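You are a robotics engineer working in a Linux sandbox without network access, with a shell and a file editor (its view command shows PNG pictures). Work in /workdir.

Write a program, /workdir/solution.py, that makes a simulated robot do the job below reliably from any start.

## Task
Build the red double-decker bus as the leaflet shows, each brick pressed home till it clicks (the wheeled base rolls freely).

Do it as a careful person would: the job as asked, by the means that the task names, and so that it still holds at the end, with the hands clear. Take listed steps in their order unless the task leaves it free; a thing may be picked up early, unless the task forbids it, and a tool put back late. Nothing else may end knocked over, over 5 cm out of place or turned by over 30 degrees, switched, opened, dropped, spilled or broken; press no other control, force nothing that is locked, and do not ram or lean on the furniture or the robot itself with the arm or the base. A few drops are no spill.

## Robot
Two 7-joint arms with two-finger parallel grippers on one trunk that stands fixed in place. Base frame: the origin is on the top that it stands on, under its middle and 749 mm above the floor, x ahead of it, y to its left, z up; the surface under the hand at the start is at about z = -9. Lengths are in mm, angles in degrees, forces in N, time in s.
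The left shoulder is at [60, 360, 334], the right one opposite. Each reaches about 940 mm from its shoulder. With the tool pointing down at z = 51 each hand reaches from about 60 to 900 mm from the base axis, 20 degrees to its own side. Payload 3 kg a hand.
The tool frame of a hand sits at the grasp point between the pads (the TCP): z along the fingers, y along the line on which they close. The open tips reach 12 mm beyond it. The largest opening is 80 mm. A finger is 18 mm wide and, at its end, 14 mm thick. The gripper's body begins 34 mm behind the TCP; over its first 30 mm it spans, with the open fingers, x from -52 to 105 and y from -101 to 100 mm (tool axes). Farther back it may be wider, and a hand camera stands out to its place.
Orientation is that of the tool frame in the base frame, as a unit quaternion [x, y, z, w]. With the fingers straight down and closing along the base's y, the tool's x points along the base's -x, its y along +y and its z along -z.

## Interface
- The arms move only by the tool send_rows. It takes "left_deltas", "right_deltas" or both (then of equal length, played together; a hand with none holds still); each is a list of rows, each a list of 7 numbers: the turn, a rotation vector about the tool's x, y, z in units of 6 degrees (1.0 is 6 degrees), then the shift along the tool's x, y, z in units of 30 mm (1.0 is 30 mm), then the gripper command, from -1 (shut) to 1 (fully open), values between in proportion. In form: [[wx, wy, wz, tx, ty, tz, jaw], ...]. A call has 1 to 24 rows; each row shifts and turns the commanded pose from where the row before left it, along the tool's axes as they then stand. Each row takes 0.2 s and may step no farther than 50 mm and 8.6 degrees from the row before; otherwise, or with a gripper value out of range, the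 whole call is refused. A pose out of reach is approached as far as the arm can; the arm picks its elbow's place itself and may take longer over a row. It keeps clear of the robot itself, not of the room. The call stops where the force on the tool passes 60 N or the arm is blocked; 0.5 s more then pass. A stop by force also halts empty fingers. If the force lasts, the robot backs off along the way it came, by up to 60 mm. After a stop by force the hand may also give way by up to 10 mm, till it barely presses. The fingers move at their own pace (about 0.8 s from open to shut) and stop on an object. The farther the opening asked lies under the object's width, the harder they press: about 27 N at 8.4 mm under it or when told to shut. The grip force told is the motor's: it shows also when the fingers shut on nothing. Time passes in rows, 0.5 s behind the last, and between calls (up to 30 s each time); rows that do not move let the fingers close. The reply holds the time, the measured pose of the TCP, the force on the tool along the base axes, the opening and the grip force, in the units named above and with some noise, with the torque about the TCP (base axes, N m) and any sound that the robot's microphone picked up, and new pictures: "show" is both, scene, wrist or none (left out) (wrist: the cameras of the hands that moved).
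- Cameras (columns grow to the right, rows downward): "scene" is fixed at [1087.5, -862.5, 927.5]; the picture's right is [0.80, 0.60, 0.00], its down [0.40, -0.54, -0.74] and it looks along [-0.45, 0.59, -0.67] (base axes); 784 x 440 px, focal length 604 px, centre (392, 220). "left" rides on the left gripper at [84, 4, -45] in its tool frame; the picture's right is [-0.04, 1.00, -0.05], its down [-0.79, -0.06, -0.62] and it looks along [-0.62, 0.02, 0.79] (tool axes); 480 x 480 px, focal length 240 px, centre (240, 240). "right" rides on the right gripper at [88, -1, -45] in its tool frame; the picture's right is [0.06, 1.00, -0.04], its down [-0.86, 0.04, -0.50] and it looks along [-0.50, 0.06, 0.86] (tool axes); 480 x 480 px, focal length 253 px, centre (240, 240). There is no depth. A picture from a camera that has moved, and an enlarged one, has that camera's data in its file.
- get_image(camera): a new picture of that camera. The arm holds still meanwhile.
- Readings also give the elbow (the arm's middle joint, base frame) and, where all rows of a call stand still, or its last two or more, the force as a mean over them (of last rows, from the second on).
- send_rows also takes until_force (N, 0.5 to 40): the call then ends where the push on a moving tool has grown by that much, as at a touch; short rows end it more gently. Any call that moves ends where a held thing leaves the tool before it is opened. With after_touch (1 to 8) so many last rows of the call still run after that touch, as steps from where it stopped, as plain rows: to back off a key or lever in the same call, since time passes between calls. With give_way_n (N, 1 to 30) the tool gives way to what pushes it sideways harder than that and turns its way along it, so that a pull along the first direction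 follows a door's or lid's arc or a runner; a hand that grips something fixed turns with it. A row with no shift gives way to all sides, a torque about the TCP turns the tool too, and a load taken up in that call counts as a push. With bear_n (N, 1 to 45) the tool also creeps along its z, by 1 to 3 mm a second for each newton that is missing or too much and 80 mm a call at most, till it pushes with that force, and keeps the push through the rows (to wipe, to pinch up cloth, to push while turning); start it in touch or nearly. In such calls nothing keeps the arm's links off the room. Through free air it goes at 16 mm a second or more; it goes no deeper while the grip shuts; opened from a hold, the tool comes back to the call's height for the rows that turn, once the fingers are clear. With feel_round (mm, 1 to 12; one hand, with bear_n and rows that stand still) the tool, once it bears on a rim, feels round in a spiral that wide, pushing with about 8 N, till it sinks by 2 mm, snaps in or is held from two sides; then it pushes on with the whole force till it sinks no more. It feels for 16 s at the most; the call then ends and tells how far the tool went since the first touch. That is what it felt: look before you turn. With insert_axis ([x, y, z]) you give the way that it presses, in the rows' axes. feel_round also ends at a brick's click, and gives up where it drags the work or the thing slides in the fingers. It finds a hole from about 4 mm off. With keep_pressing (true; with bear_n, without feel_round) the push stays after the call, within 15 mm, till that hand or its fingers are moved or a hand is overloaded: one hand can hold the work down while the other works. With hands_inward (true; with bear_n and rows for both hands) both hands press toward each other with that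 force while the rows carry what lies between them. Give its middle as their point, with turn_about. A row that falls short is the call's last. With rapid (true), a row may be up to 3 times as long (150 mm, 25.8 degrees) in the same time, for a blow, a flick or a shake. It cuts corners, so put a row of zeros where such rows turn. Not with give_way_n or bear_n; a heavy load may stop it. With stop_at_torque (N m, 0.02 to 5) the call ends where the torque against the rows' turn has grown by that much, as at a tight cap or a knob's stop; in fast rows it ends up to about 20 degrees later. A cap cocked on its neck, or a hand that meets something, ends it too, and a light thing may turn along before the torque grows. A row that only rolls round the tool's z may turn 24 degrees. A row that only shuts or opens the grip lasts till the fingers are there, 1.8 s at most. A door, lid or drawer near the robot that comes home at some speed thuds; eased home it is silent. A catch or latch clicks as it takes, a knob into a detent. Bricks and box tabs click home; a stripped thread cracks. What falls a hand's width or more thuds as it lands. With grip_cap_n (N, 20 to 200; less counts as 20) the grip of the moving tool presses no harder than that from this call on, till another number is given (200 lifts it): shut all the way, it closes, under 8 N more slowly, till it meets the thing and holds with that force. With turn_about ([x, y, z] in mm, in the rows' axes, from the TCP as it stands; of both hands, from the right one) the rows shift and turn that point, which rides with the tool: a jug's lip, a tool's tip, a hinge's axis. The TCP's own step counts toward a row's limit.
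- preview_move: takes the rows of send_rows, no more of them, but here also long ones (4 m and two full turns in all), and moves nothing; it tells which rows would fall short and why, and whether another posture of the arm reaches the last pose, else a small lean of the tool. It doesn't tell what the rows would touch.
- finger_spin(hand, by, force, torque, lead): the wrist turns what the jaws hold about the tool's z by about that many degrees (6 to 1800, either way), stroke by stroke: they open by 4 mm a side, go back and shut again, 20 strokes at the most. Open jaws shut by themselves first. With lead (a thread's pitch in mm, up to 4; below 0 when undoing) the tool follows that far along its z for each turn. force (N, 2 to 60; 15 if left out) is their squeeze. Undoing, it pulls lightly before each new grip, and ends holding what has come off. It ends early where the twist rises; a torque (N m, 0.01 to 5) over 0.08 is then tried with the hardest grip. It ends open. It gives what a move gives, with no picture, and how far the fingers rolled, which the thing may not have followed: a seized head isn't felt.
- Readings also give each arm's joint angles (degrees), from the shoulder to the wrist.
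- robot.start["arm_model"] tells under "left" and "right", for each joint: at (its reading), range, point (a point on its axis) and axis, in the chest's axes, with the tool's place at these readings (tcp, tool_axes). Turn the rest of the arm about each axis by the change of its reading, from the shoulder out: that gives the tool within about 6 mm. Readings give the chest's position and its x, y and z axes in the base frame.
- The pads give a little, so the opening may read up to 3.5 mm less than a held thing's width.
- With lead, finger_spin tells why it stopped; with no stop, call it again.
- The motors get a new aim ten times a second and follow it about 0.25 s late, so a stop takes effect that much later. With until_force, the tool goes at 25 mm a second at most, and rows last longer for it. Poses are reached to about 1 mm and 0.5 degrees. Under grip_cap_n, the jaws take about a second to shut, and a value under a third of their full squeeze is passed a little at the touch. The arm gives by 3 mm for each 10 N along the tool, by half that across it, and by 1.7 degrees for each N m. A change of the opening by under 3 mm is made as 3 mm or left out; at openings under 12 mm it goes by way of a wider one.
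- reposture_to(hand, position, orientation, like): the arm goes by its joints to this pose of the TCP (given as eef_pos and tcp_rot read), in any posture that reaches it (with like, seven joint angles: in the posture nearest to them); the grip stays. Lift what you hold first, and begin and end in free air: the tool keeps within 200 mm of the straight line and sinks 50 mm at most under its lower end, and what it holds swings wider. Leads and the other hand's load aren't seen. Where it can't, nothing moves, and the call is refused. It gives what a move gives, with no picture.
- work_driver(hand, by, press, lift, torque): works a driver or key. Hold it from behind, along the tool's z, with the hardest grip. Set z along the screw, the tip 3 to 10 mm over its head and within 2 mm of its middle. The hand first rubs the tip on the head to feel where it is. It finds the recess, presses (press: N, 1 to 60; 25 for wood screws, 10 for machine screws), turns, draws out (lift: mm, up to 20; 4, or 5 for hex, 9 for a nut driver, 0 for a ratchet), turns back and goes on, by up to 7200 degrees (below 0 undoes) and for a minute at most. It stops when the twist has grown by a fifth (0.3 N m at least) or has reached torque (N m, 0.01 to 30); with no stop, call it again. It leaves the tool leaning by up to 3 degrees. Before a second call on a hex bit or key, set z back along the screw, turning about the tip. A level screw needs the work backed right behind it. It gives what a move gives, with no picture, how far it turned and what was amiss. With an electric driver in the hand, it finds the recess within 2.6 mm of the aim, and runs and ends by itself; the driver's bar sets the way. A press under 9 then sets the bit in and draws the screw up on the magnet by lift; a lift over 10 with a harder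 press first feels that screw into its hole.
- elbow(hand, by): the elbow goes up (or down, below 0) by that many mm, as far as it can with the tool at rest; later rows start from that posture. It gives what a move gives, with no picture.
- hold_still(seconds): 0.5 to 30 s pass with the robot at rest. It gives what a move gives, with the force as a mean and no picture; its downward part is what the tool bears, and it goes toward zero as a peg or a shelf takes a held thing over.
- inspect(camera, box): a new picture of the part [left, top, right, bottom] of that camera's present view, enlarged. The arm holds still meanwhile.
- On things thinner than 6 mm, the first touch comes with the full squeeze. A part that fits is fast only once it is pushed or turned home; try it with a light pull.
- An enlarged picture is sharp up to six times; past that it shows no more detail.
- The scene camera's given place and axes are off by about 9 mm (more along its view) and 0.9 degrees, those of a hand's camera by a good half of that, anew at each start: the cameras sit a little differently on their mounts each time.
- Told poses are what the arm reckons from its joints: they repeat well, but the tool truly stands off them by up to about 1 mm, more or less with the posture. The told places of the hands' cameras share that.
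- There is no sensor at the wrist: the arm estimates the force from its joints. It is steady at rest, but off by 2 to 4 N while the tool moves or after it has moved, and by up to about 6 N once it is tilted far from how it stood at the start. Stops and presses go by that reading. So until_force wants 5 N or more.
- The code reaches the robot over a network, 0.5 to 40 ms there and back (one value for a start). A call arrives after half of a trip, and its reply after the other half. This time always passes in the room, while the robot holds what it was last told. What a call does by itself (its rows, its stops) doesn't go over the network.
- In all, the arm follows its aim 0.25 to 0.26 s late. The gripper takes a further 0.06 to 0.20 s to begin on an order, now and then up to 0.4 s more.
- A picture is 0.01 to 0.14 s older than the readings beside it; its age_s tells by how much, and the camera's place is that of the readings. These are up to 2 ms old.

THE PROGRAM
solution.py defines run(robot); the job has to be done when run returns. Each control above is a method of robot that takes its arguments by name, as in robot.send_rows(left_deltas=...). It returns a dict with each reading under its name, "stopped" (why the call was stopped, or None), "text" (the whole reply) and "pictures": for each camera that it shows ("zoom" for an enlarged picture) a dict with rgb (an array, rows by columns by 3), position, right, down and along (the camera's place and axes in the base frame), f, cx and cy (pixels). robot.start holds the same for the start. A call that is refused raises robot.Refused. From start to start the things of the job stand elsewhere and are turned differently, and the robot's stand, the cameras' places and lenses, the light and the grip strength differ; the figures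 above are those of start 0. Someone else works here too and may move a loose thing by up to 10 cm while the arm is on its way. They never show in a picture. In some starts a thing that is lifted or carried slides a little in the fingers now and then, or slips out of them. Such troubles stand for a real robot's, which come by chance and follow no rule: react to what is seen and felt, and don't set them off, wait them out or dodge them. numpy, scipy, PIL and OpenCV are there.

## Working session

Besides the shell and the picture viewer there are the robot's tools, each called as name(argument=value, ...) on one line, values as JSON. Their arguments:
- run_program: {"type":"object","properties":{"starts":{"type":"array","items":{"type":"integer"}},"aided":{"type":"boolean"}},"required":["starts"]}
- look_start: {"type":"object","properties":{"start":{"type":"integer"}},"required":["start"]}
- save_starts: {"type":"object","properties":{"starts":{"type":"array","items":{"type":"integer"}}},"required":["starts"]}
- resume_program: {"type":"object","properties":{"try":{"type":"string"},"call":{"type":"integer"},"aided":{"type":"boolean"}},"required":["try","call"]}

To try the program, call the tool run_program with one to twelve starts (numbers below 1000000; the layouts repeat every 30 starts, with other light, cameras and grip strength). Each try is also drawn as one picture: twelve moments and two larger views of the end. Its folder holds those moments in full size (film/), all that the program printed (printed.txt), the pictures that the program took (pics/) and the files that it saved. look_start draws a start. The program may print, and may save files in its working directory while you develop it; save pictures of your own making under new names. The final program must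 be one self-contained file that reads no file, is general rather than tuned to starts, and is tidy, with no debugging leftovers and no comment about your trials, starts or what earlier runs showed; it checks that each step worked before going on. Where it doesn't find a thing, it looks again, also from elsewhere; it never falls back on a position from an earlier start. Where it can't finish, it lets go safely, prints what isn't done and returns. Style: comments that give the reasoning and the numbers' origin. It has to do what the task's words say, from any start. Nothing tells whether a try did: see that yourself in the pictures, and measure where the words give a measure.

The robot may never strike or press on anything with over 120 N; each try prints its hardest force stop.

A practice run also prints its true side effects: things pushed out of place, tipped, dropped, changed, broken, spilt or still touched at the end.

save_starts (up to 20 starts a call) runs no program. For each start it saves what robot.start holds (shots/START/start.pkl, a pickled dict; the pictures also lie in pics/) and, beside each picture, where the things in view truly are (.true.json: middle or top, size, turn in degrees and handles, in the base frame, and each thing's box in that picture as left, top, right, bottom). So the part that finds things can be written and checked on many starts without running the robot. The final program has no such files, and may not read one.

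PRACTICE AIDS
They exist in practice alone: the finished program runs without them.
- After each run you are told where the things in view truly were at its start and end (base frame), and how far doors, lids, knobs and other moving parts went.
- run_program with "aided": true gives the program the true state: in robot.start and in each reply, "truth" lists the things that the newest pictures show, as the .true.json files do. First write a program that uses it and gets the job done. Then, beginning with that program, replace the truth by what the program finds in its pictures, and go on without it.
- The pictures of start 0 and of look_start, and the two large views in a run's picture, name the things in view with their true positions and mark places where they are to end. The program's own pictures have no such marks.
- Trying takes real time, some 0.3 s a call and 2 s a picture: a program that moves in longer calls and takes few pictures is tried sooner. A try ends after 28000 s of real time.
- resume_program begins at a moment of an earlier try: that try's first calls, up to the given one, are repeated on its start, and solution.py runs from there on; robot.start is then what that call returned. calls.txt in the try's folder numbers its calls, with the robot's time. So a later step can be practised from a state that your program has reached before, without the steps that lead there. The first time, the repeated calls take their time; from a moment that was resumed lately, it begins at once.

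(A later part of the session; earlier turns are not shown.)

```bash
cd /workdir; cat > dev/lib0.py <<'E'
import numpy as np, cv2, pickle
from scipy.spatial.transform import Rotation as Rot
DOWN=np.diag([-1.,1,-1])
def Rz(a): return Rot.from_euler('z',a,degrees=True).as_matrix()
def Rx(a): return Rot.from_euler('x',a,degrees=True).as_matrix()
def Ry(a): return Rot.from_euler('y',a,degrees=True).as_matrix()
class B:
    def __init__(s,robot):
        s.r=robot; s.last=robot.start; s.jaw={'left':1.,'right':1.}; s.n=0
    def pose(s,h):
        return np.array(s.last[h+'_eef_pos'],float),Rot.from_quat(s.last[h+'_tcp_rot']).as_matrix()
    def rows(s,h,p,R,step=45,turn=8,jaw=None):
        p0,R0=s.pose(h)
        if R is None: R=R0
        if jaw is not None: s.jaw[h]=jaw
        p=np.array(p,float)
        w=Rot.from_matrix(R0.T@R).as_rotvec(degrees=True)
        n=int(max(1,np.ceil(np.linalg.norm(p-p0)/step),np.ceil(np.linalg.norm(w)/turn)))
        out=[];Rc=R0
        for i in range(n):
            out.append(list(map(float,[*(w/n/6),*(Rc.T@(p-p0)/n/30),s.jaw[h]])))
            Rc=Rc@Rot.from_rotvec(w/n,degrees=True).as_matrix()
        return out
    def move(s,h,p,R=None,step=45,turn=8,jaw=None,**k):
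        rows=s.rows(h,p,R,step,turn,jaw)
        for i in range(0,len(rows),24):
            s.last=s.r.send_rows(**{h+'_deltas':rows[i:i+24]},**k)
            if s.last['stopped']: print('STOP',s.last['stopped']);break
        return s.last
    def save(s,name,r):
        pickle.dump({k:v for k,v in r.items()},open(name+'.pkl','wb'))
E
cat dev/lib0.py > solution.py; cat >> solution.py <<'E'
def run(robot):
    b=B(robot)
    print(robot.start.get('truth'))
    b.move('left',[450,420,330],DOWN)
    r=b.move('right',[450,-420,330],DOWN)
    print(r['text']); print(r.keys())
    b.save('scene',robot.get_image(camera='scene'))
    r=b.move('right',[450,-100,330],Rz(80)@DOWN);print(r['text'])
    r=b.move('right',[420,0,330],Rz(175)@DOWN);print(r['text'])
    r=robot.get_image(camera='right'); b.save('r',r); print(r['text'])
    r=robot.inspect(camera='right',box=[120,120,360,360]); b.save('rz',r); print(r['text'])
    print({k:(v if k!='rgb' else v.shape) for k,v in r['pictures']['zoom'].items()})
E
```

```text
(no output)
```

run_program(starts=[0], aided=true)

```text
start 0: the program ran to its end; ended at 10 s after 7 calls; force stops 0; side effects: none; picture: runs/004_start0/film.png
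truly, at the start (base frame, mm): black wheeled base middle [528.0, -22.0, 18.0], turned 165.0 degrees; red two-by-four brick middle [531.0, 188.0, 11.0], turned -144.0 degrees; red two-by-four brick middle [368.0, -188.0, 11.0], turned -65.0 degrees; yellow two-by-two brick middle [370.0, -83.0, 11.0], turned 42.0 degrees; black two-by-two brick middle [381.0, -384.0, 11.0], turned -126.0 degrees; light blue two-by-four brick middle [410.0, 177.0, 11.0], turned -37.0 degrees; light blue two-by-four brick middle [690.0, 216.0, 11.0], turned 97.0 degrees; white two-by-three building plate middle [478.0, -379.0, 5.0], turned -92.0 degrees; white two-by-four building plate middle [557.0, -161.0, 5.0], turned -92.0 degrees; white two-by-three building plate middle [649.0, -325.0, 5.0], turned -51.0 degrees; red two-by-four brick middle [365.0, -316.0, 11.0], turned 21.0 degrees; red two-by-four brick middle [437.0, 111.0, 11.0], turned -15.0 degrees; black two-by-two brick middle [478.0, -144.0, 11.0], turned 42.0 degrees; light blue two-by-four brick middle [609.0, -213.0, 11.0], turned 43.0 degrees; red two-by-two brick middle [531.0, -302.0, 11.0], turned 132.0 degrees; light blue two-by-four brick middle [611.0, -401.0, 11.0], turned -131.0 degrees
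truly, at the end (base frame, mm): black wheeled base middle [528.0, -22.0, 18.0], turned 165.0 degrees; red two-by-four brick middle [531.0, 188.0, 11.0], turned -144.0 degrees; red two-by-four brick middle [368.0, -188.0, 11.0], turned -65.0 degrees; yellow two-by-two brick middle [370.0, -83.0, 11.0], turned 42.0 degrees; black two-by-two brick middle [381.0, -384.0, 11.0], turned -126.0 degrees; light blue two-by-four brick middle [410.0, 177.0, 11.0], turned -37.0 degrees; light blue two-by-four brick middle [690.0, 216.0, 11.0], turned 97.0 degrees; white two-by-three building plate middle [478.0, -379.0, 5.0], turned -92.0 degrees; white two-by-four building plate middle [557.0, -161.0, 5.0], turned -92.0 degrees; white two-by-three building plate middle [649.0, -325.0, 5.0], turned -51.0 degrees; red two-by-four brick middle [365.0, -316.0, 11.0], turned 21.0 degrees; red two-by-four brick middle [437.0, 111.0, 11.0], turned -15.0 degrees; black two-by-two brick middle [478.0, -144.0, 11.0], turned 42.0 degrees; light blue two-by-four brick middle [609.0, -213.0, 11.0], turned 43.0 degrees; red two-by-two brick middle [531.0, -302.0, 11.0], turned 132.0 degrees; light blue two-by-four brick middle [611.0, -401.0, 11.0], turned -131.0 degrees
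.0, -4.5, 146.2, -2.2, 60.7, -6.9]
right_elbow: [-10.9, -362.0, 653.0]
right joints allow a turn about the tool's z of: [180.0, -250.0]
chest position: [0.1, -0.2, 333.9]
chest axes: [[1.0, 0.0, 0.0], [0.0, 1.0, 0.0], [0.0, 0.0, 1.0]]
dict_keys(['stopped', 'text', 'time', 'left_eef_pos', 'left_tcp_rot', 'left_wrist_force', 'left_wrist_torque', 'left_opening', 'left_grasp_force', 'left_joint angles', 'left_elbow', 'right_eef_pos', 'right_tcp_rot', 'right_wrist_force', 'right_wrist_torque', 'right_opening', 'right_grasp_force', 'right_joint angles', 'right_elbow', "right joints allow a turn about the tool's z of", 'chest position', 'chest axes', 'truth', 'pictures'])
time: 6.6
left_eef_pos: [450.8, 419.4, 329.9]
left_tcp_rot: [0.0, 1.0, -0.001, 0.0]
left_wrist_force: [0.3, -1.6, 0.6]
left_wrist_torque: [0.12, 0.03, 0.02]
left_opening: 80.0
left_grasp_force: 0.1
left_joint angles: [-31.3, -28.5, 21.0, 145.8, 11.3, 61.6, -18.0]
left_elbow: [3.8, 292.0, 649.0]
right_eef_pos: [450.5, -99.0, 329.1]
right_tcp_rot: [-0.644, 0.765, -0.003, -0.004]
right_wrist_force: [-0.2, -1.5, 0.3]
right_wrist_torque: [0.13, -0.08, -0.16]
right_opening: 80.0
right_grasp_force: 0.0
right_joint angles: [24.6, -13.0, 8.8, 133.3, 1.8, 60.0, -47.9]
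right_elbow: [63.1, -345.1, 660.1]
right joints allow a turn about the tool's z of: [170.0, -160.0]
chest position: [0.1, -0.2, 333.9]
chest axes: [[1.0, 0.0, 0.0], [0.0, 1.0, 0.0], [0.0, 0.0, 1.0]]
time: 9.5
left_eef_pos: [450.8, 419.4, 329.8]
left_tcp_rot: [0.0, 1.0, -0.001, -0.001]
left_wrist_force: [0.3, -1.7, 0.5]
left_wrist_torque: [0.13, 0.03, 0.01]
left_opening: 80.0
left_grasp_force: 0.2
left_joint angles: [-31.3, -28.5, 21.0, 145.7, 11.3, 61.7, -18.0]
left_elbow: [3.8, 292.0, 649.0]
right_eef_pos: [420.3, 0.1, 330.0]
right_tcp_rot: [0.999, -0.044, 0.0, 0.0]
right_wrist_force: [0.4, -0.8, 0.7]
right_wrist_torque: [0.23, -0.07, -0.17]
right_opening: 80.0
right_grasp_force: 0.0
right_joint angles: [36.3, -6.4, 8.5, 126.2, 1.1, 60.1, -130.9]
right_elbow: [89.9, -323.0, 656.9]
right joints allow a turn about the tool's z of: [250.0, -80.0]
chest position: [0.1, -0.2, 333.9]
chest axes: [[1.0, 0.0, 0.0], [0.0, 1.0, 0.0], [0.0, 0.0, 1.0]]
taken
2.00 times; it has an f, cx and cy of its own
{'position': array([509.2,  -6.2, 374.9]), 'right': array([-0.028 , -0.9989,  0.0365]), 'down': array([-0.8626,  0.0425,  0.5042]), 'along': array([-0.5052, -0.0174, -0.8629]), 'f': 505.3, 'cx': 240.0, 'cy': 240.0, 'age_s': 0.072, 'rgb': (480, 480, 3)}
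```

```bash
cd /workdir; ls -R runs/004_start0; cat runs/004_start0/calls.txt
```

```text
runs/004_start0:
calls.txt
film
film.png
pics
printed.txt
r.pkl
rz.pkl
scene.pkl
solution.py

runs/004_start0/film:
00_0s.png
01_0s.png
02_4s.png
03_4s.png
04_4s.png
05_4s.png
06_10s.png
07_10s.png
08_10s.png
09_10s.png
10_10s.png
11_10s.png

runs/004_start0/pics:
000_left.json
000_left.png
000_right.json
000_right.png
000_scene.json
000_scene.png
003_scene.json
003_scene.png
007_right.json
007_right.png
008_zoom.json
008_zoom.png
1 2.9 s send_rows
2 3.8 s send_rows
3 3.8 s get_image
4 6.6 s send_rows
5 9.5 s send_rows
6 9.5 s get_image
7 9.6 s inspect
```

```bash
cd /workdir; cat > dev/cat.py <<'E'
import sys,cv2,numpy as np
out=sys.argv[1];nc=int(sys.argv[2]);sc=float(sys.argv[3])
ims=[cv2.imread(f) for f in sys.argv[4:]]
h=max(i.shape[0] for i in ims);w=max(i.shape[1] for i in ims)
nr=-(-len(ims)//nc)
M=np.zeros((nr*h,nc*w,3),np.uint8)
for k,i in enumerate(ims):
    i=i.copy();cv2.putText(i,sys.argv[4+k].split('/')[-1][:-4],(4,18),0,.6,(0,255,0),2)
    M[k//nc*h:k//nc*h+i.shape[0],k%nc*w:k%nc*w+i.shape[1]]=i
cv2.imwrite(out,cv2.resize(M,None,fx=sc,fy=sc,interpolation=cv2.INTER_AREA if sc<1 else cv2.INTER_CUBIC))
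E
python3 dev/cat.py dev/v.png 2 1.4 runs/004_start0/pics/00[78]*.png
```

```text
(no output)
```

View /workdir/dev/v.png

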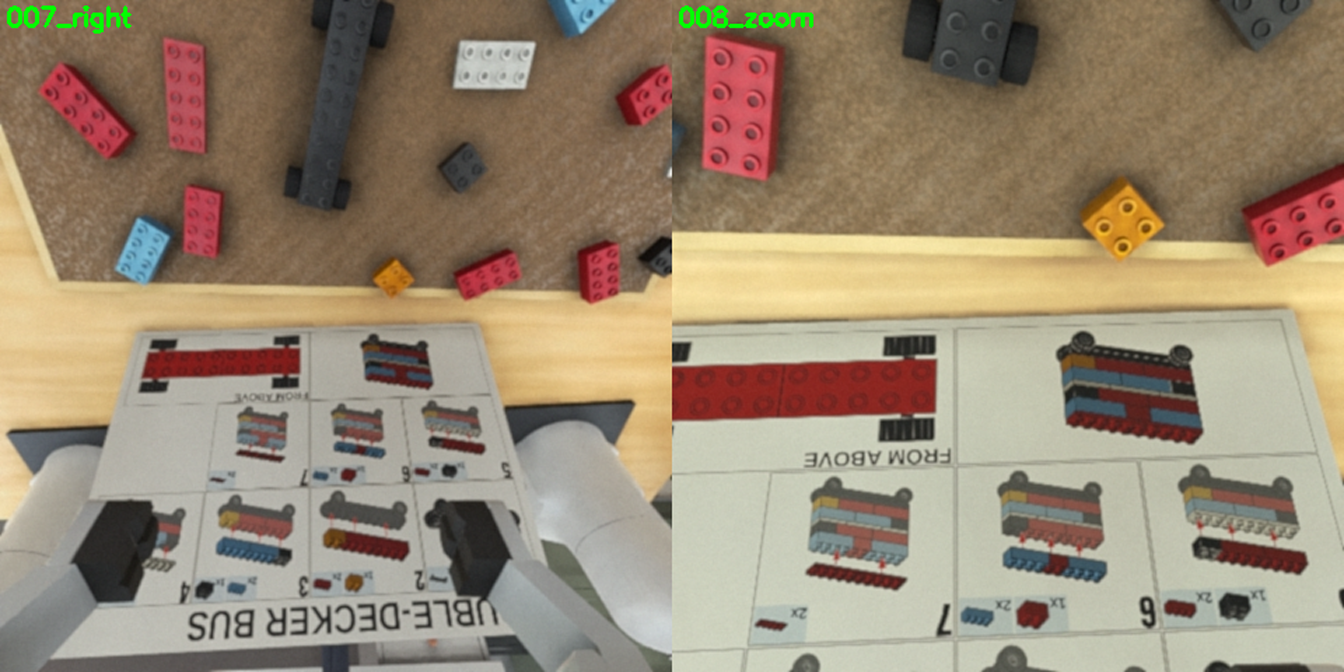

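```bash
cd /workdir; cat dev/lib0.py > solution.py; cat >> solution.py <<'E'
def run(robot):
    b=B(robot)
    b.move('left',[450,420,330],DOWN)
    r=b.move('right',[500,-200,380],Rz(80)@DOWN)
    r=b.move('right',[470,0,360],Ry(22)@Rz(179)@DOWN)
    r=robot.get_image(camera='right'); b.save('r',r)
    r=robot.inspect(camera='right',box=[100,100,380,380]); b.save('rz',r)
    for i,(x,y) in enumerate([(110,120),(230,120),(100,200),(230,200)]):
        r=robot.inspect(camera='right',box=[x,y,x+140,y+140]); b.save('rz%d'%i,r)
E
```

```text
(no output)
```

run_program(starts=[0])

```text
start 0: the program ran to its end; ended at 8 s after 9 calls; force stops 0; side effects: none; picture: runs/005_start0/film.png
truly, at the start (base frame, mm): black wheeled base middle [528.0, -22.0, 18.0], turned 165.0 degrees; red two-by-four brick middle [531.0, 188.0, 11.0], turned -144.0 degrees; red two-by-four brick middle [368.0, -188.0, 11.0], turned -65.0 degrees; yellow two-by-two brick middle [370.0, -83.0, 11.0], turned 42.0 degrees; black two-by-two brick middle [381.0, -384.0, 11.0], turned -126.0 degrees; light blue two-by-four brick middle [410.0, 177.0, 11.0], turned -37.0 degrees; light blue two-by-four brick middle [690.0, 216.0, 11.0], turned 97.0 degrees; white two-by-three building plate middle [478.0, -379.0, 5.0], turned -92.0 degrees; white two-by-four building plate middle [557.0, -161.0, 5.0], turned -92.0 degrees; white two-by-three building plate middle [649.0, -325.0, 5.0], turned -51.0 degrees; red two-by-four brick middle [365.0, -316.0, 11.0], turned 21.0 degrees; red two-by-four brick middle [437.0, 111.0, 11.0], turned -15.0 degrees; black two-by-two brick middle [478.0, -144.0, 11.0], turned 42.0 degrees; light blue two-by-four brick middle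 [609.0, -213.0, 11.0], turned 43.0 degrees; red two-by-two brick middle [531.0, -302.0, 11.0], turned 132.0 degrees; light blue two-by-four brick middle [611.0, -401.0, 11.0], turned -131.0 degrees
truly, at the end (base frame, mm): black wheeled base middle [528.0, -22.0, 18.0], turned 165.0 degrees; red two-by-four brick middle [531.0, 188.0, 11.0], turned -144.0 degrees; red two-by-four brick middle [368.0, -188.0, 11.0], turned -65.0 degrees; yellow two-by-two brick middle [370.0, -83.0, 11.0], turned 42.0 degrees; black two-by-two brick middle [381.0, -384.0, 11.0], turned -126.0 degrees; light blue two-by-four brick middle [410.0, 177.0, 11.0], turned -37.0 degrees; light blue two-by-four brick middle [690.0, 216.0, 11.0], turned 97.0 degrees; white two-by-three building plate middle [478.0, -379.0, 5.0], turned -92.0 degrees; white two-by-four building plate middle [557.0, -161.0, 5.0], turned -92.0 degrees; white two-by-three building plate middle [649.0, -325.0, 5.0], turned -51.0 degrees; red two-by-four brick middle [365.0, -316.0, 11.0], turned 21.0 degrees; red two-by-four brick middle [437.0, 111.0, 11.0], turned -15.0 degrees; black two-by-two brick middle [478.0, -144.0, 11.0], turned 42.0 degrees; light blue two-by-four brick middle [609.0, -213.0, 11.0], turned 43.0 degrees; red two-by-two brick middle [531.0, -302.0, 11.0], turned 132.0 degrees; light blue two-by-four brick middle [611.0, -401.0, 11.0], turned -131.0 degrees
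```

```bash
cd /workdir; ls runs/005_start0/pics; python3 dev/cat.py dev/v.png 3 1.1 $(ls runs/005_start0/pics/*.png | grep -v 000_); python3 -c "
import cv2;i=cv2.imread('dev/v.png');cv2.imwrite('dev/v.png',i[::-1,::-1])"
```

```text
000_left.json
000_left.png
000_right.json
000_right.png
000_scene.json
000_scene.png
005_right.json
005_right.png
006_zoom.json
006_zoom.png
007_zoom.json
007_zoom.png
008_zoom.json
008_zoom.png
009_zoom.json
009_zoom.png
010_zoom.json
010_zoom.png
```

View /workdir/dev/v.png

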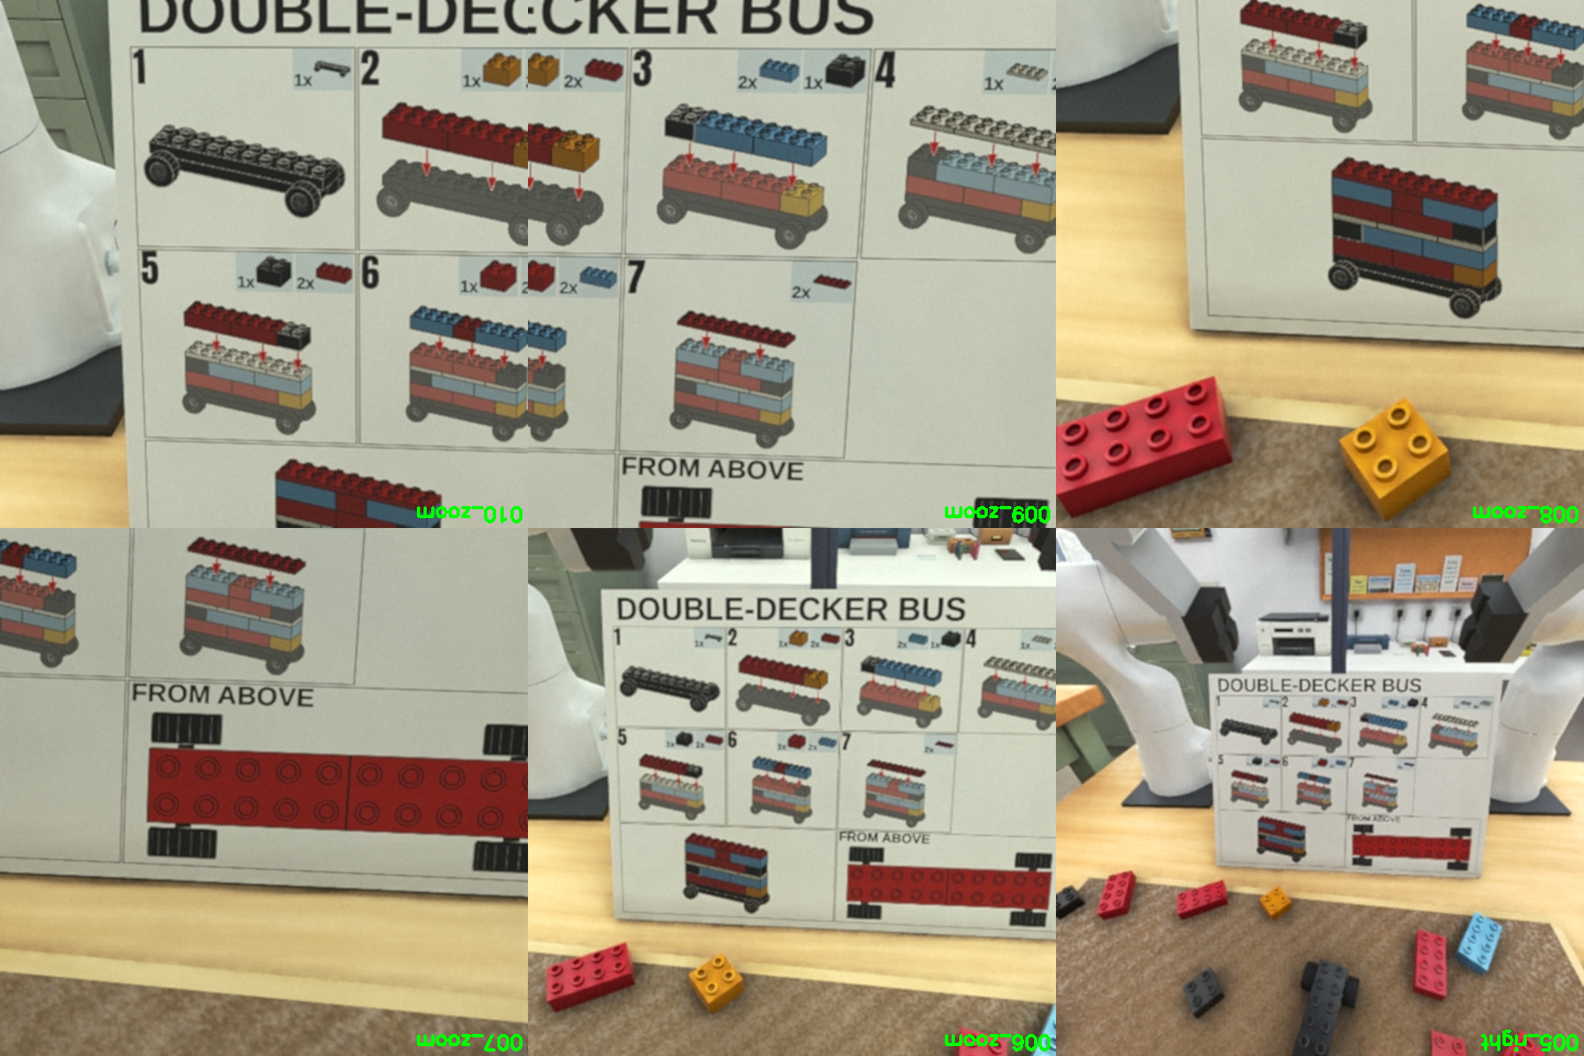

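```bash
cd /workdir; cat dev/lib0.py > solution.py; cat >> solution.py <<'E'
def show(tag,r,h):
    p=np.array(r[h+'_eef_pos']);R=Rot.from_quat(r[h+'_tcp_rot']).as_matrix()
    e=Rot.from_matrix(R@DOWN).as_euler('xyz',degrees=True).round(2)
    extra={k:v for k,v in r.items() if not k.startswith(('left','right','chest')) and k not in('text','truth','pictures','time') and v}
    print(tag,r['time'],p,e,r[h+'_wrist_force'],r[h+'_wrist_torque'],r[h+'_opening'],r[h+'_grasp_force'],extra)
def run(robot):
    b=B(robot)
    b.move('left',[450,420,330],DOWN)
    r=b.move('right',[500,-200,380],Rz(80)@DOWN)
    r=b.move('right',[470,0,360],Ry(22)@Rz(179)@DOWN)
    r=robot.inspect(camera='right',box=[85,260,155,330])
    r=b.move('right',[500,-200,380],Rz(80)@DOWN)
    r=b.move('right',[450,-420,330],DOWN)
    h='left'
    R=Rz(-15)@DOWN
    show('a',b.move(h,[437,111,80],R,jaw=0.4,show='wrist'),h)
    for i in range(2):
        b.last=robot.hold_still(seconds=0.5);show('hold',b.last,h)
    for i in range(3):
        b.last=robot.send_rows(left_deltas=[[0,0,0,0,0,0,.4]]);show('zero',b.last,h)
    for i in range(5):
        b.last=robot.send_rows(left_deltas=[[0,0,0,0,0.01,0,.4]]);show('y.3',b.last,h)
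    for i in range(5):
        b.last=robot.send_rows(left_deltas=[[0,0,0,0,-0.01,0,.4]]);show('y-.3',b.last,h)
    for i in range(4):
        show('go',b.move(h,[437,111,80],R),h)
    show('dn',b.move(h,[437,111,17],R,step=15,show='wrist'),h)
    b.jaw[h]=-1
    b.last=robot.send_rows(left_deltas=[[0,0,0,0,0,0,-1]],show='wrist');show('grip',b.last,h)
    show('up',b.move(h,[437,111,80],R,step=20,show='wrist'),h)
    u=np.array([np.cos(np.radians(-15)),np.sin(np.radians(-15)),0])
    t=np.array([528,-22,0])+u*(-48)
    show('ov',b.move(h,t+[0,0,80],R),h)
    show('ov',b.move(h,t+[0,0,32+17+10],R,step=10,show='both'),h)
    print(b.last['truth'])
    robot.inspect(camera='left',box=[120,220,360,460])
    for i in range(16):
        b.last=robot.send_rows(left_deltas=[[0,0,0,0,0,0.05,-1]]);show('z1.5',b.last,h)
        if abs(b.last['left_wrist_force'][2])>45: break
    r=robot.get_image(camera='left');print(r['truth'])
    print(b.last['text'])
    b.last=robot.send_rows(left_deltas=[[0,0,0,0,0,-0.2,-1]]);show('back',b.last,h)
    b.last=robot.send_rows(left_deltas=[[0,0,0,0,0,0,.4]]);show('open',b.last,h)
    b.jaw[h]=.4
    show('ov',b.move(h,t+[0,0,120],R,show='both'),h)
E
```

```text
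(no output)
```

run_program(starts=[0], aided=true)

```text
start 0: the program ran to its end; ended at 55 s after 52 calls; force stops 0; side effects: none; picture: runs/006_start0/film.png
truly, at the start (base frame, mm): black wheeled base middle [528.0, -22.0, 18.0], turned 165.0 degrees; red two-by-four brick middle [531.0, 188.0, 11.0], turned -144.0 degrees; red two-by-four brick middle [368.0, -188.0, 11.0], turned -65.0 degrees; yellow two-by-two brick middle [370.0, -83.0, 11.0], turned 42.0 degrees; black two-by-two brick middle [381.0, -384.0, 11.0], turned -126.0 degrees; light blue two-by-four brick middle [410.0, 177.0, 11.0], turned -37.0 degrees; light blue two-by-four brick middle [690.0, 216.0, 11.0], turned 97.0 degrees; white two-by-three building plate middle [478.0, -379.0, 5.0], turned -92.0 degrees; white two-by-four building plate middle [557.0, -161.0, 5.0], turned -92.0 degrees; white two-by-three building plate middle [649.0, -325.0, 5.0], turned -51.0 degrees; red two-by-four brick middle [365.0, -316.0, 11.0], turned 21.0 degrees; red two-by-four brick middle [437.0, 111.0, 11.0], turned -15.0 degrees; black two-by-two brick middle [478.0, -144.0, 11.0], turned 42.0 degrees; light blue two-by-four brick middle [609.0, -213.0, 11.0], turned 43.0 degrees; red two-by-two brick middle [531.0, -302.0, 11.0], turned 132.0 degrees; light blue two-by-four brick middle [611.0, -401.0, 11.0], turned -131.0 degrees
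truly, at the end (base frame, mm): black wheeled base middle [526.0, -21.0, 18.0], turned 164.0 degrees; red two-by-four brick middle [531.0, 188.0, 11.0], turned -144.0 degrees; red two-by-four brick middle [368.0, -188.0, 11.0], turned -65.0 degrees; yellow two-by-two brick middle [370.0, -83.0, 11.0], turned 42.0 degrees; black two-by-two brick middle [381.0, -385.0, 11.0], turned -126.0 degrees; light blue two-by-four brick middle [410.0, 177.0, 11.0], turned -37.0 degrees; light blue two-by-four brick middle [690.0, 216.0, 11.0], turned 97.0 degrees; white two-by-three building plate middle [478.0, -379.0, 5.0], turned -92.0 degrees; white two-by-four building plate middle [557.0, -161.0, 5.0], turned -92.0 degrees; white two-by-three building plate middle [649.0, -325.0, 5.0], turned -51.0 degrees; red two-by-four brick middle [365.0, -317.0, 11.0], turned 21.0 degrees; red two-by-four brick middle [448.0, 67.0, 15.0], turned -1.0 degrees; black two-by-two brick middle [478.0, -144.0, 11.0], turned 42.0 degrees; light blue two-by-four brick middle [609.0, -213.0, 11.0], turned 43.0 degrees; red two-by-two brick middle [531.0, -302.0, 11.0], turned 132.0 degrees; light blue two-by-four brick middle [611.0, -401.0, 11.0], turned -131.0 degrees
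: -92.0, 'tilt': 0, 'foot_top_z': [0.0, 10.0]}, {'name': 'white two-by-four building plate', 'centre': [557.0, -161.0, 5.0], 'size': [64.0, 32.0, 11.0], 'yaw': -92.0, 'tilt': 0, 'foot_top_z': [0.0, 10.0]}, {'name': 'white two-by-three building plate', 'centre': [649.0, -325.0, 5.0], 'size': [48.0, 32.0, 11.0], 'yaw': -51.0, 'tilt': 0, 'foot_top_z': [0.0, 10.0]}, {'name': 'red two-by-four brick', 'centre': [365.0, -317.0, 11.0], 'size': [64.0, 32.0, 23.0], 'yaw': 21.0, 'tilt': 0, 'foot_top_z': [0.0, 23.0]}, {'name': 'red two-by-four brick', 'centre': [448.0, 67.0, 15.0], 'size': [64.0, 32.0, 23.0], 'yaw': -1.0, 'tilt': 90, 'foot_top_z': [0.0, 31.0]}, {'name': 'black two-by-two brick', 'centre': [478.0, -144.0, 11.0], 'size': [32.0, 32.0, 23.0], 'yaw': 42.0, 'tilt': 0, 'foot_top_z': [0.0, 23.0]}, {'name': 'light blue two-by-four brick', 'centre': [609.0, -213.0, 11.0], 'size': [64.0, 32.0, 23.0], 'yaw': 43.0, 'tilt': 0, 'foot_top_z': [0.0, 23.0]}, {'name': 'red two-by-two brick', 'centre': [531.0, -302.0, 11.0], 'size': [32.0, 32.0, 23.0], 'yaw': 132.0, 'tilt': 0, 'foot_top_z': [0.0, 23.0]}, {'name': 'light blue two-by-four brick', 'centre': [611.0, -401.0, 11.0], 'size': [64.0, 32.0, 23.0], 'yaw': -131.0, 'tilt': 0, 'foot_top_z': [0.0, 23.0]}, {'name': 'red two-by-five building plate', 'centre': [663.0, -48.0, 5.0], 'size': [80.0, 32.0, 11.0], 'yaw': -131.0, 'tilt': 0, 'foot_top_z': [0.0, 10.0]}]
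time: 51.5
left_eef_pos: [485.2, -12.0, 49.1]
left_tcp_rot: [0.13, 0.992, -0.001, 0.003]
left_wrist_force: [0.4, 3.2, 33.2]
left_wrist_torque: [0.31, 0.23, -0.02]
left_opening: 0.0
left_grasp_force: 18.4
left_joint angles: [6.8, 36.8, 32.2, 121.0, -37.3, 31.9, 51.5]
left_elbow: [298.0, 286.8, 545.0]
right_eef_pos: [450.7, -419.5, 330.7]
right_tcp_rot: [-0.001, 1.0, -0.002, -0.002]
right_wrist_force: [0.9, 0.5, 0.8]
right_wrist_torque: [0.01, 0.17, -0.02]
right_opening: 80.0
right_grasp_force: 0.1
right_joint angles: [-5.6, -26.6, -2.8, 145.8, -1.7, 60.9, -7.4]
right_elbow: [-8.0, -358.1, 654.1]
left joints allow a turn about the tool's z of: [280.0, -130.0]
chest position: [0.0, -0.2, 333.9]
chest axes: [[1.0, 0.0, 0.0005], [0.0, 1.0, 0.0], [-0.0005, 0.0, 1.0]]
back 52.2 [483.2 -11.3  49.1] [ -0.08  -0.24 -14.93] [-0.1, 0.1, 19.5] [0.39, 0.04, -0.04] 0.0 18.5 {}
open 54.0 [484.  -13.   53.6] [  0.17  -0.44 -14.93] [-1.2, -2.6, 10.7] [0.36, -0.16, -0.11] 55.8 0.2 {}
ov 55.0 [478.9  -6.5 106.3] [ -0.3    0.54 -14.93] [-0.9, -2.6, 0.1] [0.32, -0.13, 0.03] 56.1 0.1 {}
```

```bash
cd /workdir; d=$(ls -d runs/*|tail -1); echo $d; cut -c1-600 $d/printed.txt; python3 dev/cat.py dev/v.png 4 0.8 $(ls $d/pics/*.png | grep -v -e 000_ -e scene)
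```

```text
runs/006_start0
a 16.3 [436.4 111.6  80.1] [  0.23   0.03 -14.93] [-0.1, -1.0, 0.9] [-0.02, 0.09, 0.04] 56.1 0.1 {}
hold 17.3 [436.5 112.2  79.8] [  0.13  -0.1  -14.93] [-0.6, -0.5, 1.0] [-0.02, 0.03, 0.05] 56.1 0.1 {}
hold 18.3 [436.5 112.1  79.8] [  0.13  -0.1  -14.93] [-0.5, -0.6, 1.0] [-0.01, 0.03, 0.05] 56.1 0.1 {}
zero 19.1 [436.5 112.1  79.8] [  0.13  -0.1  -14.93] [-0.4, -0.6, 1.1] [-0.01, 0.05, 0.05] 56.1 0.0 {}
zero 19.8 [436.5 112.1  79.8] [  0.13  -0.1  -14.93] [-0.6, -0.7, 1.1] [0.0, 0.03, 0.04] 56.1 0.0 {}
zero 20.5 [436.5 112.1  79.8] [  0.13  -0.1  -14.93] [-0.5, -0.7, 1.1] [0.01, 0.04, 0.05] 56.1 0.1 {}
y.3 21.2 [436.5 112.1  79.8] [  0.13  -0.1  -14.93] [-0.4, -0.7, 1.1] [0.01, 0.05, 0.05] 56.1 0.0 {}
y.3 22.0 [436.5 112.1  79.8] [  0.13  -0.1  -14.93] [-0.4, -0.6, 1.0] [0.0, 0.05, 0.05] 56.1 0.0 {}
y.3 22.7 [436.5 112.1  79.8] [  0.13  -0.1  -14.93] [-0.4, -0.7, 1.1] [0.01, 0.04, 0.05] 56.1 0.0 {}
y.3 23.4 [436.8 113.7  79.8] [  0.13  -0.1  -14.93] [-0.8, -1.1, 0.9] [0.11, -0.11, 0.1] 56.1 0.1 {}
y.3 24.1 [436.8 113.6  79.8] [  0.13  -0.1  -14.93] [-0.6, -1.1, 0.9] [0.1, -0.09, 0.1] 56.1 0.0 {}
y-.3 24.9 [436.8 113.6  79.8] [  0.13  -0.1  -14.93] [-0.6, -1.1, 0.8] [0.11, -0.09, 0.11] 56.1 0.0 {}
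y-.3 25.6 [436.8 113.6  79.8] [  0.13  -0.1  -14.93] [-0.7, -1.0, 0.8] [0.11, -0.09, 0.1] 56.1 0.0 {}
y-.3 26.3 [436.7 112.   79.9] [  0.13  -0.1  -14.93] [-0.6, -0.9, 0.4] [0.07, -0.03, 0.03] 56.1 0.1 {}
y-.3 27.1 [436.6 112.1  79.9] [  0.13  -0.1  -14.93] [-0.6, -0.7, 0.5] [0.05, -0.04, 0.03] 56.1 0.1 {}
y-.3 27.8 [436.6 112.1  79.9] [  0.13  -0.1  -14.93] [-0.6, -0.9, 0.5] [0.06, -0.03, 0.03] 56.1 0.0 {}
go 28.5 [436.3 110.9  80.1] [  0.13  -0.1  -14.93] [-0.3, -1.8, 0.8] [0.05, -0.01, -0.08] 56.1 0.1 {}
go 29.2 [437.3 111.4  80.2] [ -0.26   0.2  -15.4 ] [0.1, -1.8, 0.3] [0.09, 0.01, -0.22] 56.1 0.1 {}
go 30.0 [437.7 110.7  79.8] [ 1.000e-02 -1.100e-01 -1.493e+01] [-0.1, -2.2, 0.0] [0.15, 0.11, -0.11] 56.1 0.1 {}
go 30.7 [436.7 111.   80. ] [  0.13  -0.1  -14.93] [-0.3, -1.7, 0.1] [0.2, 0.1, -0.09] 56.1 0.1 {}
dn 32.2 [438.9 109.8  33.6] [ -2.94  -0.52 -15.63] [-7.3, 7.4, 52.2] [-1.85, 0.79, -0.26] 55.5 0.0 {}
grip 34.0 [436.2 110.8  16.8] [ -0.04   0.34 -14.95] [-0.2, -1.2, 0.6] [0.08, 0.04, 0.0] 0.0 18.7 {}
up 35.3 [436.7 111.6  80.3] [-1.000e-02  1.100e-01 -1.493e+01] [-0.3, -0.3, 0.4] [-0.05, 0.11, -0.06] 0.0 18.7 {}
ov 37.2 [482.4  -9.4  80.2] [  0.16  -0.33 -14.93] [-0.8, -1.0, 0.7] [0.2, 0.01, -0.06] 0.0 18.4 {}
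ov 39.0 [481.6 -10.1  58.8] [ -0.24   0.08 -14.93] [-0.4, -0.8, 0.2] [0.2, -0.05, 0.11] 0.0 19.1 {}
[{'name': 'black wheeled base', 'centre': [528.0, -22.0, 18.0], 'size': [160.0, 58.0, 36.0], 'yaw': 165.0, 'tilt': 0, 'foot_top_z': [0.0, 36.0]}, {'name': 'red two-by-four brick', 'centre': [531.0, 188.0, 11.0], 'size': [64.0, 32.0, 23.0], 'yaw': -144.0, 'tilt': 0, 'foot_top_z': [0.0, 23.0]}, {'name': 'red two-by-four brick', 'centre': [368.0, -188.0, 11.0], 'size': [64.0, 32.0, 23.0], 'yaw': -65.0, 'tilt': 0, 'foot_top_z': [0.0, 23.0]}, {'name': 'yellow two-by-two brick', 'centre': [370.0, -83.0, 11.0], 'size': [32.0, 32.0, 23.0], 'yaw': 42.0, 'tilt': 0, 'foot_top_z': [0.0, 23.0]}, {'name': '
z1.5 39.8 [481.2 -10.2  57.9] [ -0.36   0.07 -14.93] [-0.1, -1.1, 1.0] [0.16, 0.06, 0.15] 0.0 18.8 {}
z1.5 40.5 [481.5 -10.   56. ] [ -0.36   0.07 -14.93] [0.3, -1.5, 1.3] [0.24, 0.07, 0.07] 0.0 18.3 {}
z1.5 41.3 [481.3 -10.1  55.1] [ -0.36   0.07 -14.93] [0.0, -1.6, 1.3] [0.24, 0.04, 0.05] 0.0 18.9 {}
z1.5 42.0 [481.5 -10.2  53.4] [ -0.24   0.08 -14.93] [-0.1, -0.8, 0.4] [0.1, -0.03, -0.04] 0.0 18.3 {}
z1.5 42.7 [481.8  -9.9  52. ] [ -0.24   0.08 -14.93] [-0.6, -0.6, 0.2] [0.1, -0.13, -0.08] 0.0 19.1 {}
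z1.5 43.5 [481.2 -10.5  50.3] [ -0.23  -0.03 -14.93] [0.3, -0.2, 1.0] [0.13, 0.03, -0.03] 0.0 18.2 {}
z1.5 44.9 [481.5 -10.7  48.9] [ -0.23  -0.03 -14.93] [0.3, -0.4, 3.3] [0.23, 0.16, -0.01] 0.0 18.5 {}
z1.5 45.7 [481.3 -10.6  48.9] [ -0.21  -0.14 -14.93] [-0.1, -0.4, 7.7] [0.25, 0.11, -0.03] 0.0 18.8 {}
z1.5 46.4 [482.5 -11.   49.1] [ -0.1   -0.13 -14.93] [0.0, 1.0, 9.7] [0.27, 0.13, 0.04] 0.0 19.4 {}
z1.5 47.1 [482.3 -11.   49.1] [ -0.08  -0.24 -14.93] [-0.1, 0.6, 14.2] [0.32, 0.2, 0.05] 0.0 18.9 {}
z1.5 47.8 [483.  -11.4  49.1] [ -0.08  -0.24 -14.93] [-0.4, 1.2, 16.4] [0.25, 0.07, 0.06] 0.0 19.0 {}
z1.5 48.6 [483.3 -11.5  49.1] [ -0.08  -0.24 -14.93] [-0.3, 1.6, 18.2] [0.24, 0.08, 0.03] 0.0 18.9 {}
z1.5 49.3 [483.9 -11.4  48.9] [ -0.08  -0.24 -14.93] [0.4, 3.2, 22.4] [0.29, 0.16, -0.07] 0.0 18.3 {}
z1.5 50.0 [484.1 -11.4  48.9] [ -0.07  -0.36 -14.93] [0.4, 3.9, 26.9] [0.31, 0.18, -0.07] 0.0 19.4 {}
z1.5 50.8 [484.5 -11.7  49.1] [ -0.07  -0.36 -14.93] [0.2, 4.2, 29.6] [0.28, 0.16, -0.07] 0.0 19.2 {}
z1.5 51.5 [485.2 -12.   49.1] [ -0.07  -0.36 -14.93] [0.4, 3.2, 33.2] [0.31, 0.23, -0.02] 0.0 18.4 {}
[{'name': 'black wheeled base', 'centre': [532.0, -23.0, 18.0], 'size': [160.0, 58.0, 36.0], 'yaw': 165.0, 'tilt': 0, 'foot_top_z': [0.0, 36.0]}, {'name': 'red two-by-four brick', 'centre': [531.0, 188.0, 11.0], 'size': [64.0, 32.0, 23.0], 'yaw': -144.0, 'tilt': 0, 'foot_top_z': [0.0, 23.0]}, {'name': 'red two-by-four brick', 'centre': [368.0, -188.0, 11.0], 'size': [64.0, 32.0, 23.0], 'yaw': -65.0, 'tilt': 0, 'foot_top_z': [0.0, 23.0]}, {'name': 'yellow two-by-two brick', 'centre': [370.0, -83.0, 11.0], 'size': [32.0, 32.0, 23.0], 'yaw': 42.0, 'tilt': 0, 'foot_top_z': [0.0, 23.0]}, {'name': '
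time: 51.5
left_eef_pos: [485.2, -12.0, 49.1]
left_tcp_rot: [0.13, 0.992, -0.001, 0.003]
left_wrist_force: [0.4, 3.2, 33.2]
left_wrist_torque: [0.31, 0.23, -0.02]
left_opening: 0.0
left_grasp_force: 18.4
left_joint angles: [6.8, 36.8, 32.2, 121.0, -37.3, 31.9, 51.5]
left_elbow: [298.0, 286.8, 545.0]
right_eef_pos: [450.7, -419.5, 330.7]
right_tcp_rot: [-0.001, 1.0, -0.002, -0.002]
right_wrist_force: [0.9, 0.5, 0.8]
right_wrist_torque: [0.01, 0.17, -0.02]
right_opening: 80.0
right_grasp_force: 0.1
right_joint angles: [-5.6, -26.6, -2.8, 145.8, -1.7, 60.9, -7.4]
right_elbow: [-8.0, -358.1, 654.1]
left joints allow a turn about the tool's z of: [280.0, -130.0]
chest position: [0.0, -0.2, 333.9]
chest axes: [[1.0, 0.0, 0.0005], [0.0, 1.0, 0.0], [-0.0005, 0.0, 1.0]]
back 52.2 [483.2 -11.3  49.1] [ -0.08  -0.24 -14.93] [-0.1, 0.1, 19.5] [0.39, 0.04, -0.04] 0.0 18.5 {}
open 54.0 [484.  -13.   53.6] [  0.17  -0.44 -14.93] [-1.2, -2.6, 10.7] [0.36, -0.16, -0.11] 55.8 0.2 {}
ov 55.0 [478.9  -6.5 106.3] [ -0.3    0.54 -14.93] [-0.9, -2.6, 0.1] [0.32, -0.13, 0.03] 56.1 0.1 {}
```

View /workdir/dev/v.png

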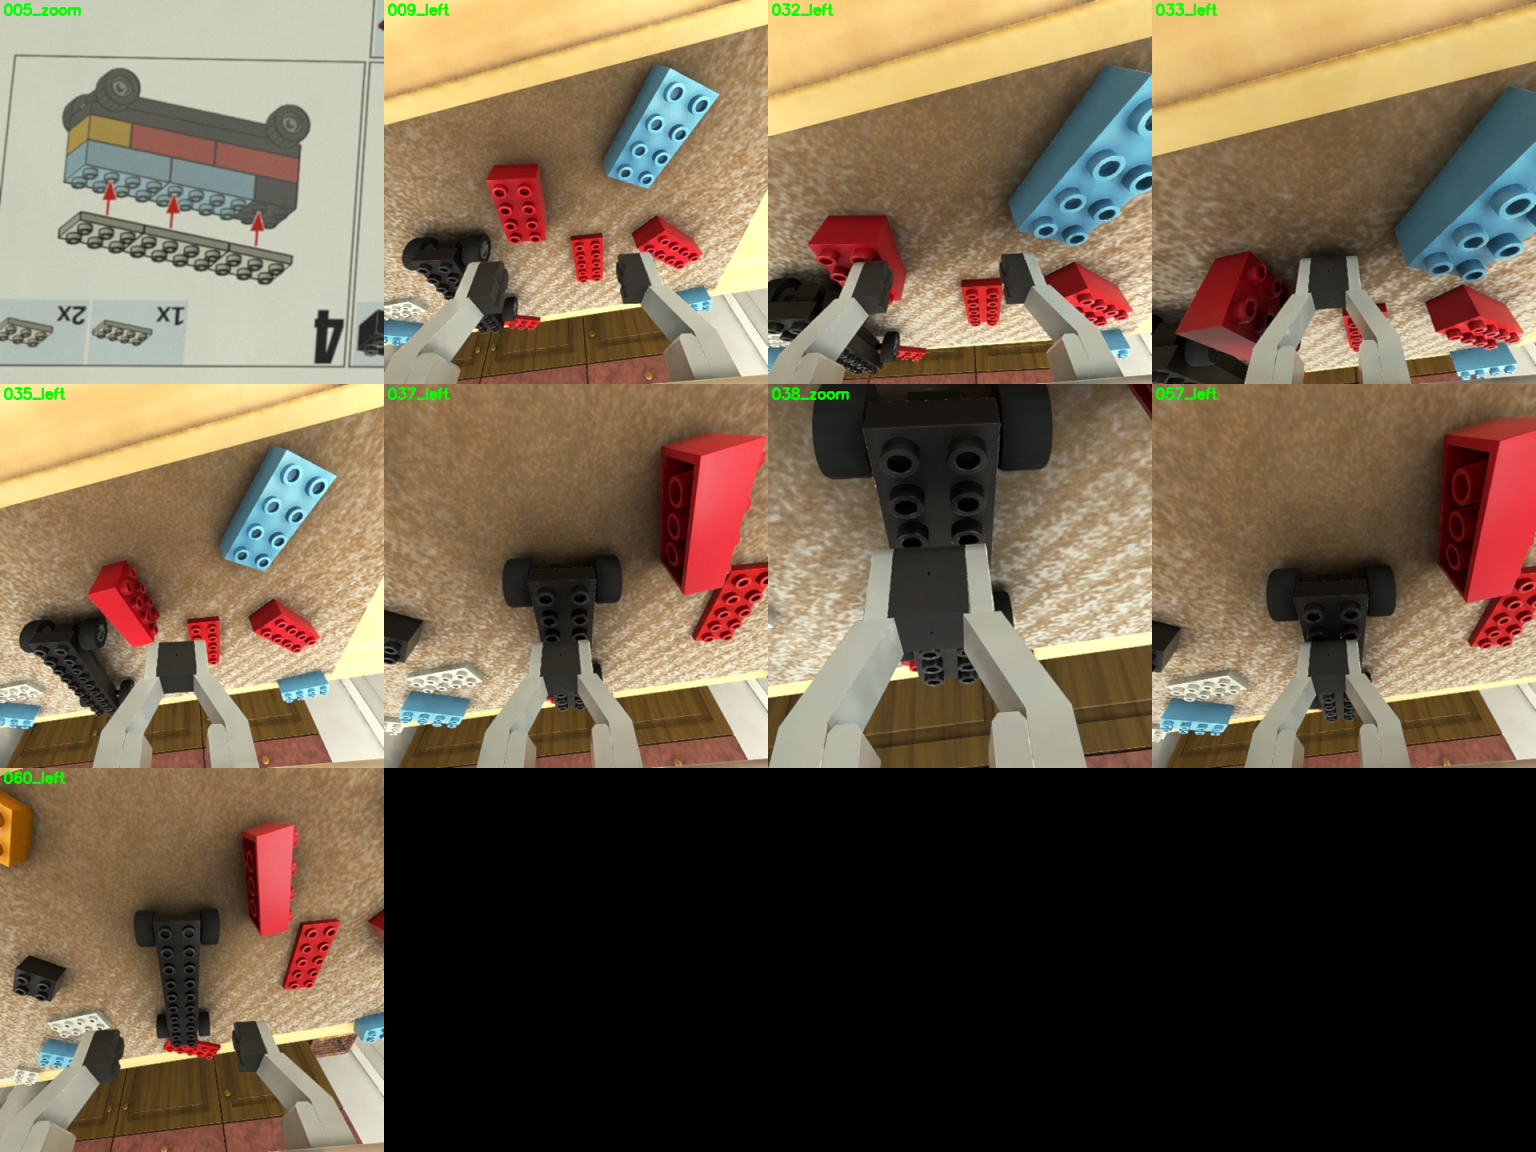

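```bash
cd /workdir; cat > dev/lib0.py <<'E'
import numpy as np, cv2, pickle
from scipy.spatial.transform import Rotation as Rot
np.set_printoptions(precision=2,suppress=True,linewidth=200)
DOWN=np.diag([-1.,1,-1])
def Rz(a): return Rot.from_euler('z',a,degrees=True).as_matrix()
def Rx(a): return Rot.from_euler('x',a,degrees=True).as_matrix()
def Ry(a): return Rot.from_euler('y',a,degrees=True).as_matrix()
def log(*a):
    with open('log.txt','a') as f: print(*a,file=f)
class B:
    def __init__(s,robot):
        s.r=robot; s.last=robot.start; s.n=0
        s.jaw={h:(s.last[h+'_opening']/40-1 if s.last[h+'_grasp_force']<5 else -1) for h in('left','right')}
        s.cmd={h:s.pose(h) for h in('left','right')}
    def pose(s,h):
        return np.array(s.last[h+'_eef_pos'],float),Rot.from_quat(s.last[h+'_tcp_rot']).as_matrix()
    def rows(s,h,p,R,step=45,turn=8,jaw=None):
        p0,R0=s.cmd[h]
        if R is None: R=R0
        if jaw is not None: s.jaw[h]=jaw
        p=np.array(p,float)
        w=Rot.from_matrix(R0.T@R).as_rotvec(degrees=True)
        n=int(max(1,np.ceil(np.linalg.norm(p-p0)/step),np.ceil(np.linalg.norm(w)/turn)))
        out=[];Rc=R0
        for i in range(n):
            out.append(list(map(float,[*(w/n/6),*(Rc.T@(p-p0)/n/30),min(1,s.jaw[h])])))
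            Rc=Rc@Rot.from_rotvec(w/n,degrees=True).as_matrix()
        s.cmd[h]=(p,R)
        return out
    def move(s,h,p,R=None,step=45,turn=8,jaw=None,**k):
        rows=s.rows(h,p,R,step,turn,jaw)
        for i in range(0,len(rows),24):
            s.last=s.r.send_rows(**{h+'_deltas':rows[i:i+24]},**k)
            if s.last['stopped']:
                log('STOP',s.last['stopped']);s.cmd[h]=s.pose(h);break
        return s.last
    def by(s,h,d,**k): return s.move(h,s.cmd[h][0]+d,**k)
    def save(s,name,r):
        pickle.dump({k:v for k,v in r.items()},open(name+'.pkl','wb'))
    def show(s,tag,h):
        r=s.last
        p,R=s.pose(h)
        e=Rot.from_matrix(R@s.cmd[h][1].T).as_rotvec(degrees=True).round(2)
        extra={k:v for k,v in r.items() if not k.startswith(('left','right','chest')) and k not in('text','truth','pictures','time') and v}
        log(tag,r['time'],p,'err',p-s.cmd[h][0],e,'F',r[h+'_wrist_force'],r[h+'_wrist_torque'],r[h+'_opening'],r[h+'_grasp_force'],extra or '')
    def find(s,name,near,cam='scene'):
        T=s.r.get_image(camera=cam)['truth']
        T=[t for t in T if name in t['name']]
        t=min(T,key=lambda t:np.linalg.norm(np.array(t['centre'][:len(near)])-near))
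        log('   truth',t['name'],t['centre'],t['yaw'],t['tilt'],t['foot_top_z'])
        return t
E
cat dev/lib0.py > solution.py; cat >> solution.py <<'E'
def run(robot):
    b=B(robot)
    h='left'
    R=Rz(-15)@DOWN
    b.move(h,[437,111,80],R,jaw=0.4);b.show('a',h)
    rng=np.random.default_rng(0)
    for i in range(14):
        d=rng.normal(size=3)*(4 if i<7 else 1)
        b.by(h,d);b.show(str(d),h)
    for i in range(6):
        b.move(h,[437+.2*i,111,90]);b.move(h,[437+.2*i,111,80],step=3);b.show('dn',h)
    t=b.find('red two-by-four',[437,111])
    c=np.array(t['centre']);R=Rz((t['yaw']+90)%180-90)@DOWN
    b.move(h,[*c[:2],70],R)
    b.move(h,[*c[:2],19],R,step=15);b.show('dn',h)
    b.by(h,[0,0,0],jaw=-1,show='wrist');b.show('grip',h)
    b.by(h,[0,0,60],step=20,show='wrist');b.show('up',h)
    t=b.find('base',[500,0]);a=(t['yaw']+90)%180-90
    u=Rz(a)[:,0];R=Rz(a)@DOWN
    t=np.array([*t['centre'][:2],0])+u*(-48)
    b.move(h,t+[0,0,80],R)
    b.move(h,t+[0,0,32+19+8],R,step=10,show='wrist');b.show('ov',h)
    robot.inspect(camera='left',box=[120,160,360,400])
    b.find('red two-by-four',t[:2])
    for i in range(18):
        b.by(h,[0,0,-1.5]);b.show('z',h)
        if abs(b.last['left_wrist_force'][2])>45: break
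    b.find('red two-by-four',t[:2],'left');b.find('base',t[:2])
    b.move(h,t+[0,0,32+19]);b.show('back',h)
    b.by(h,[0,0,0],jaw=.4);b.show('open',h)
    b.move(h,t+[0,0,120],R,show='wrist');b.show('up',h)
    b.find('red two-by-four',t[:2]);b.find('base',t[:2])
E
```

```text
(no output)
```

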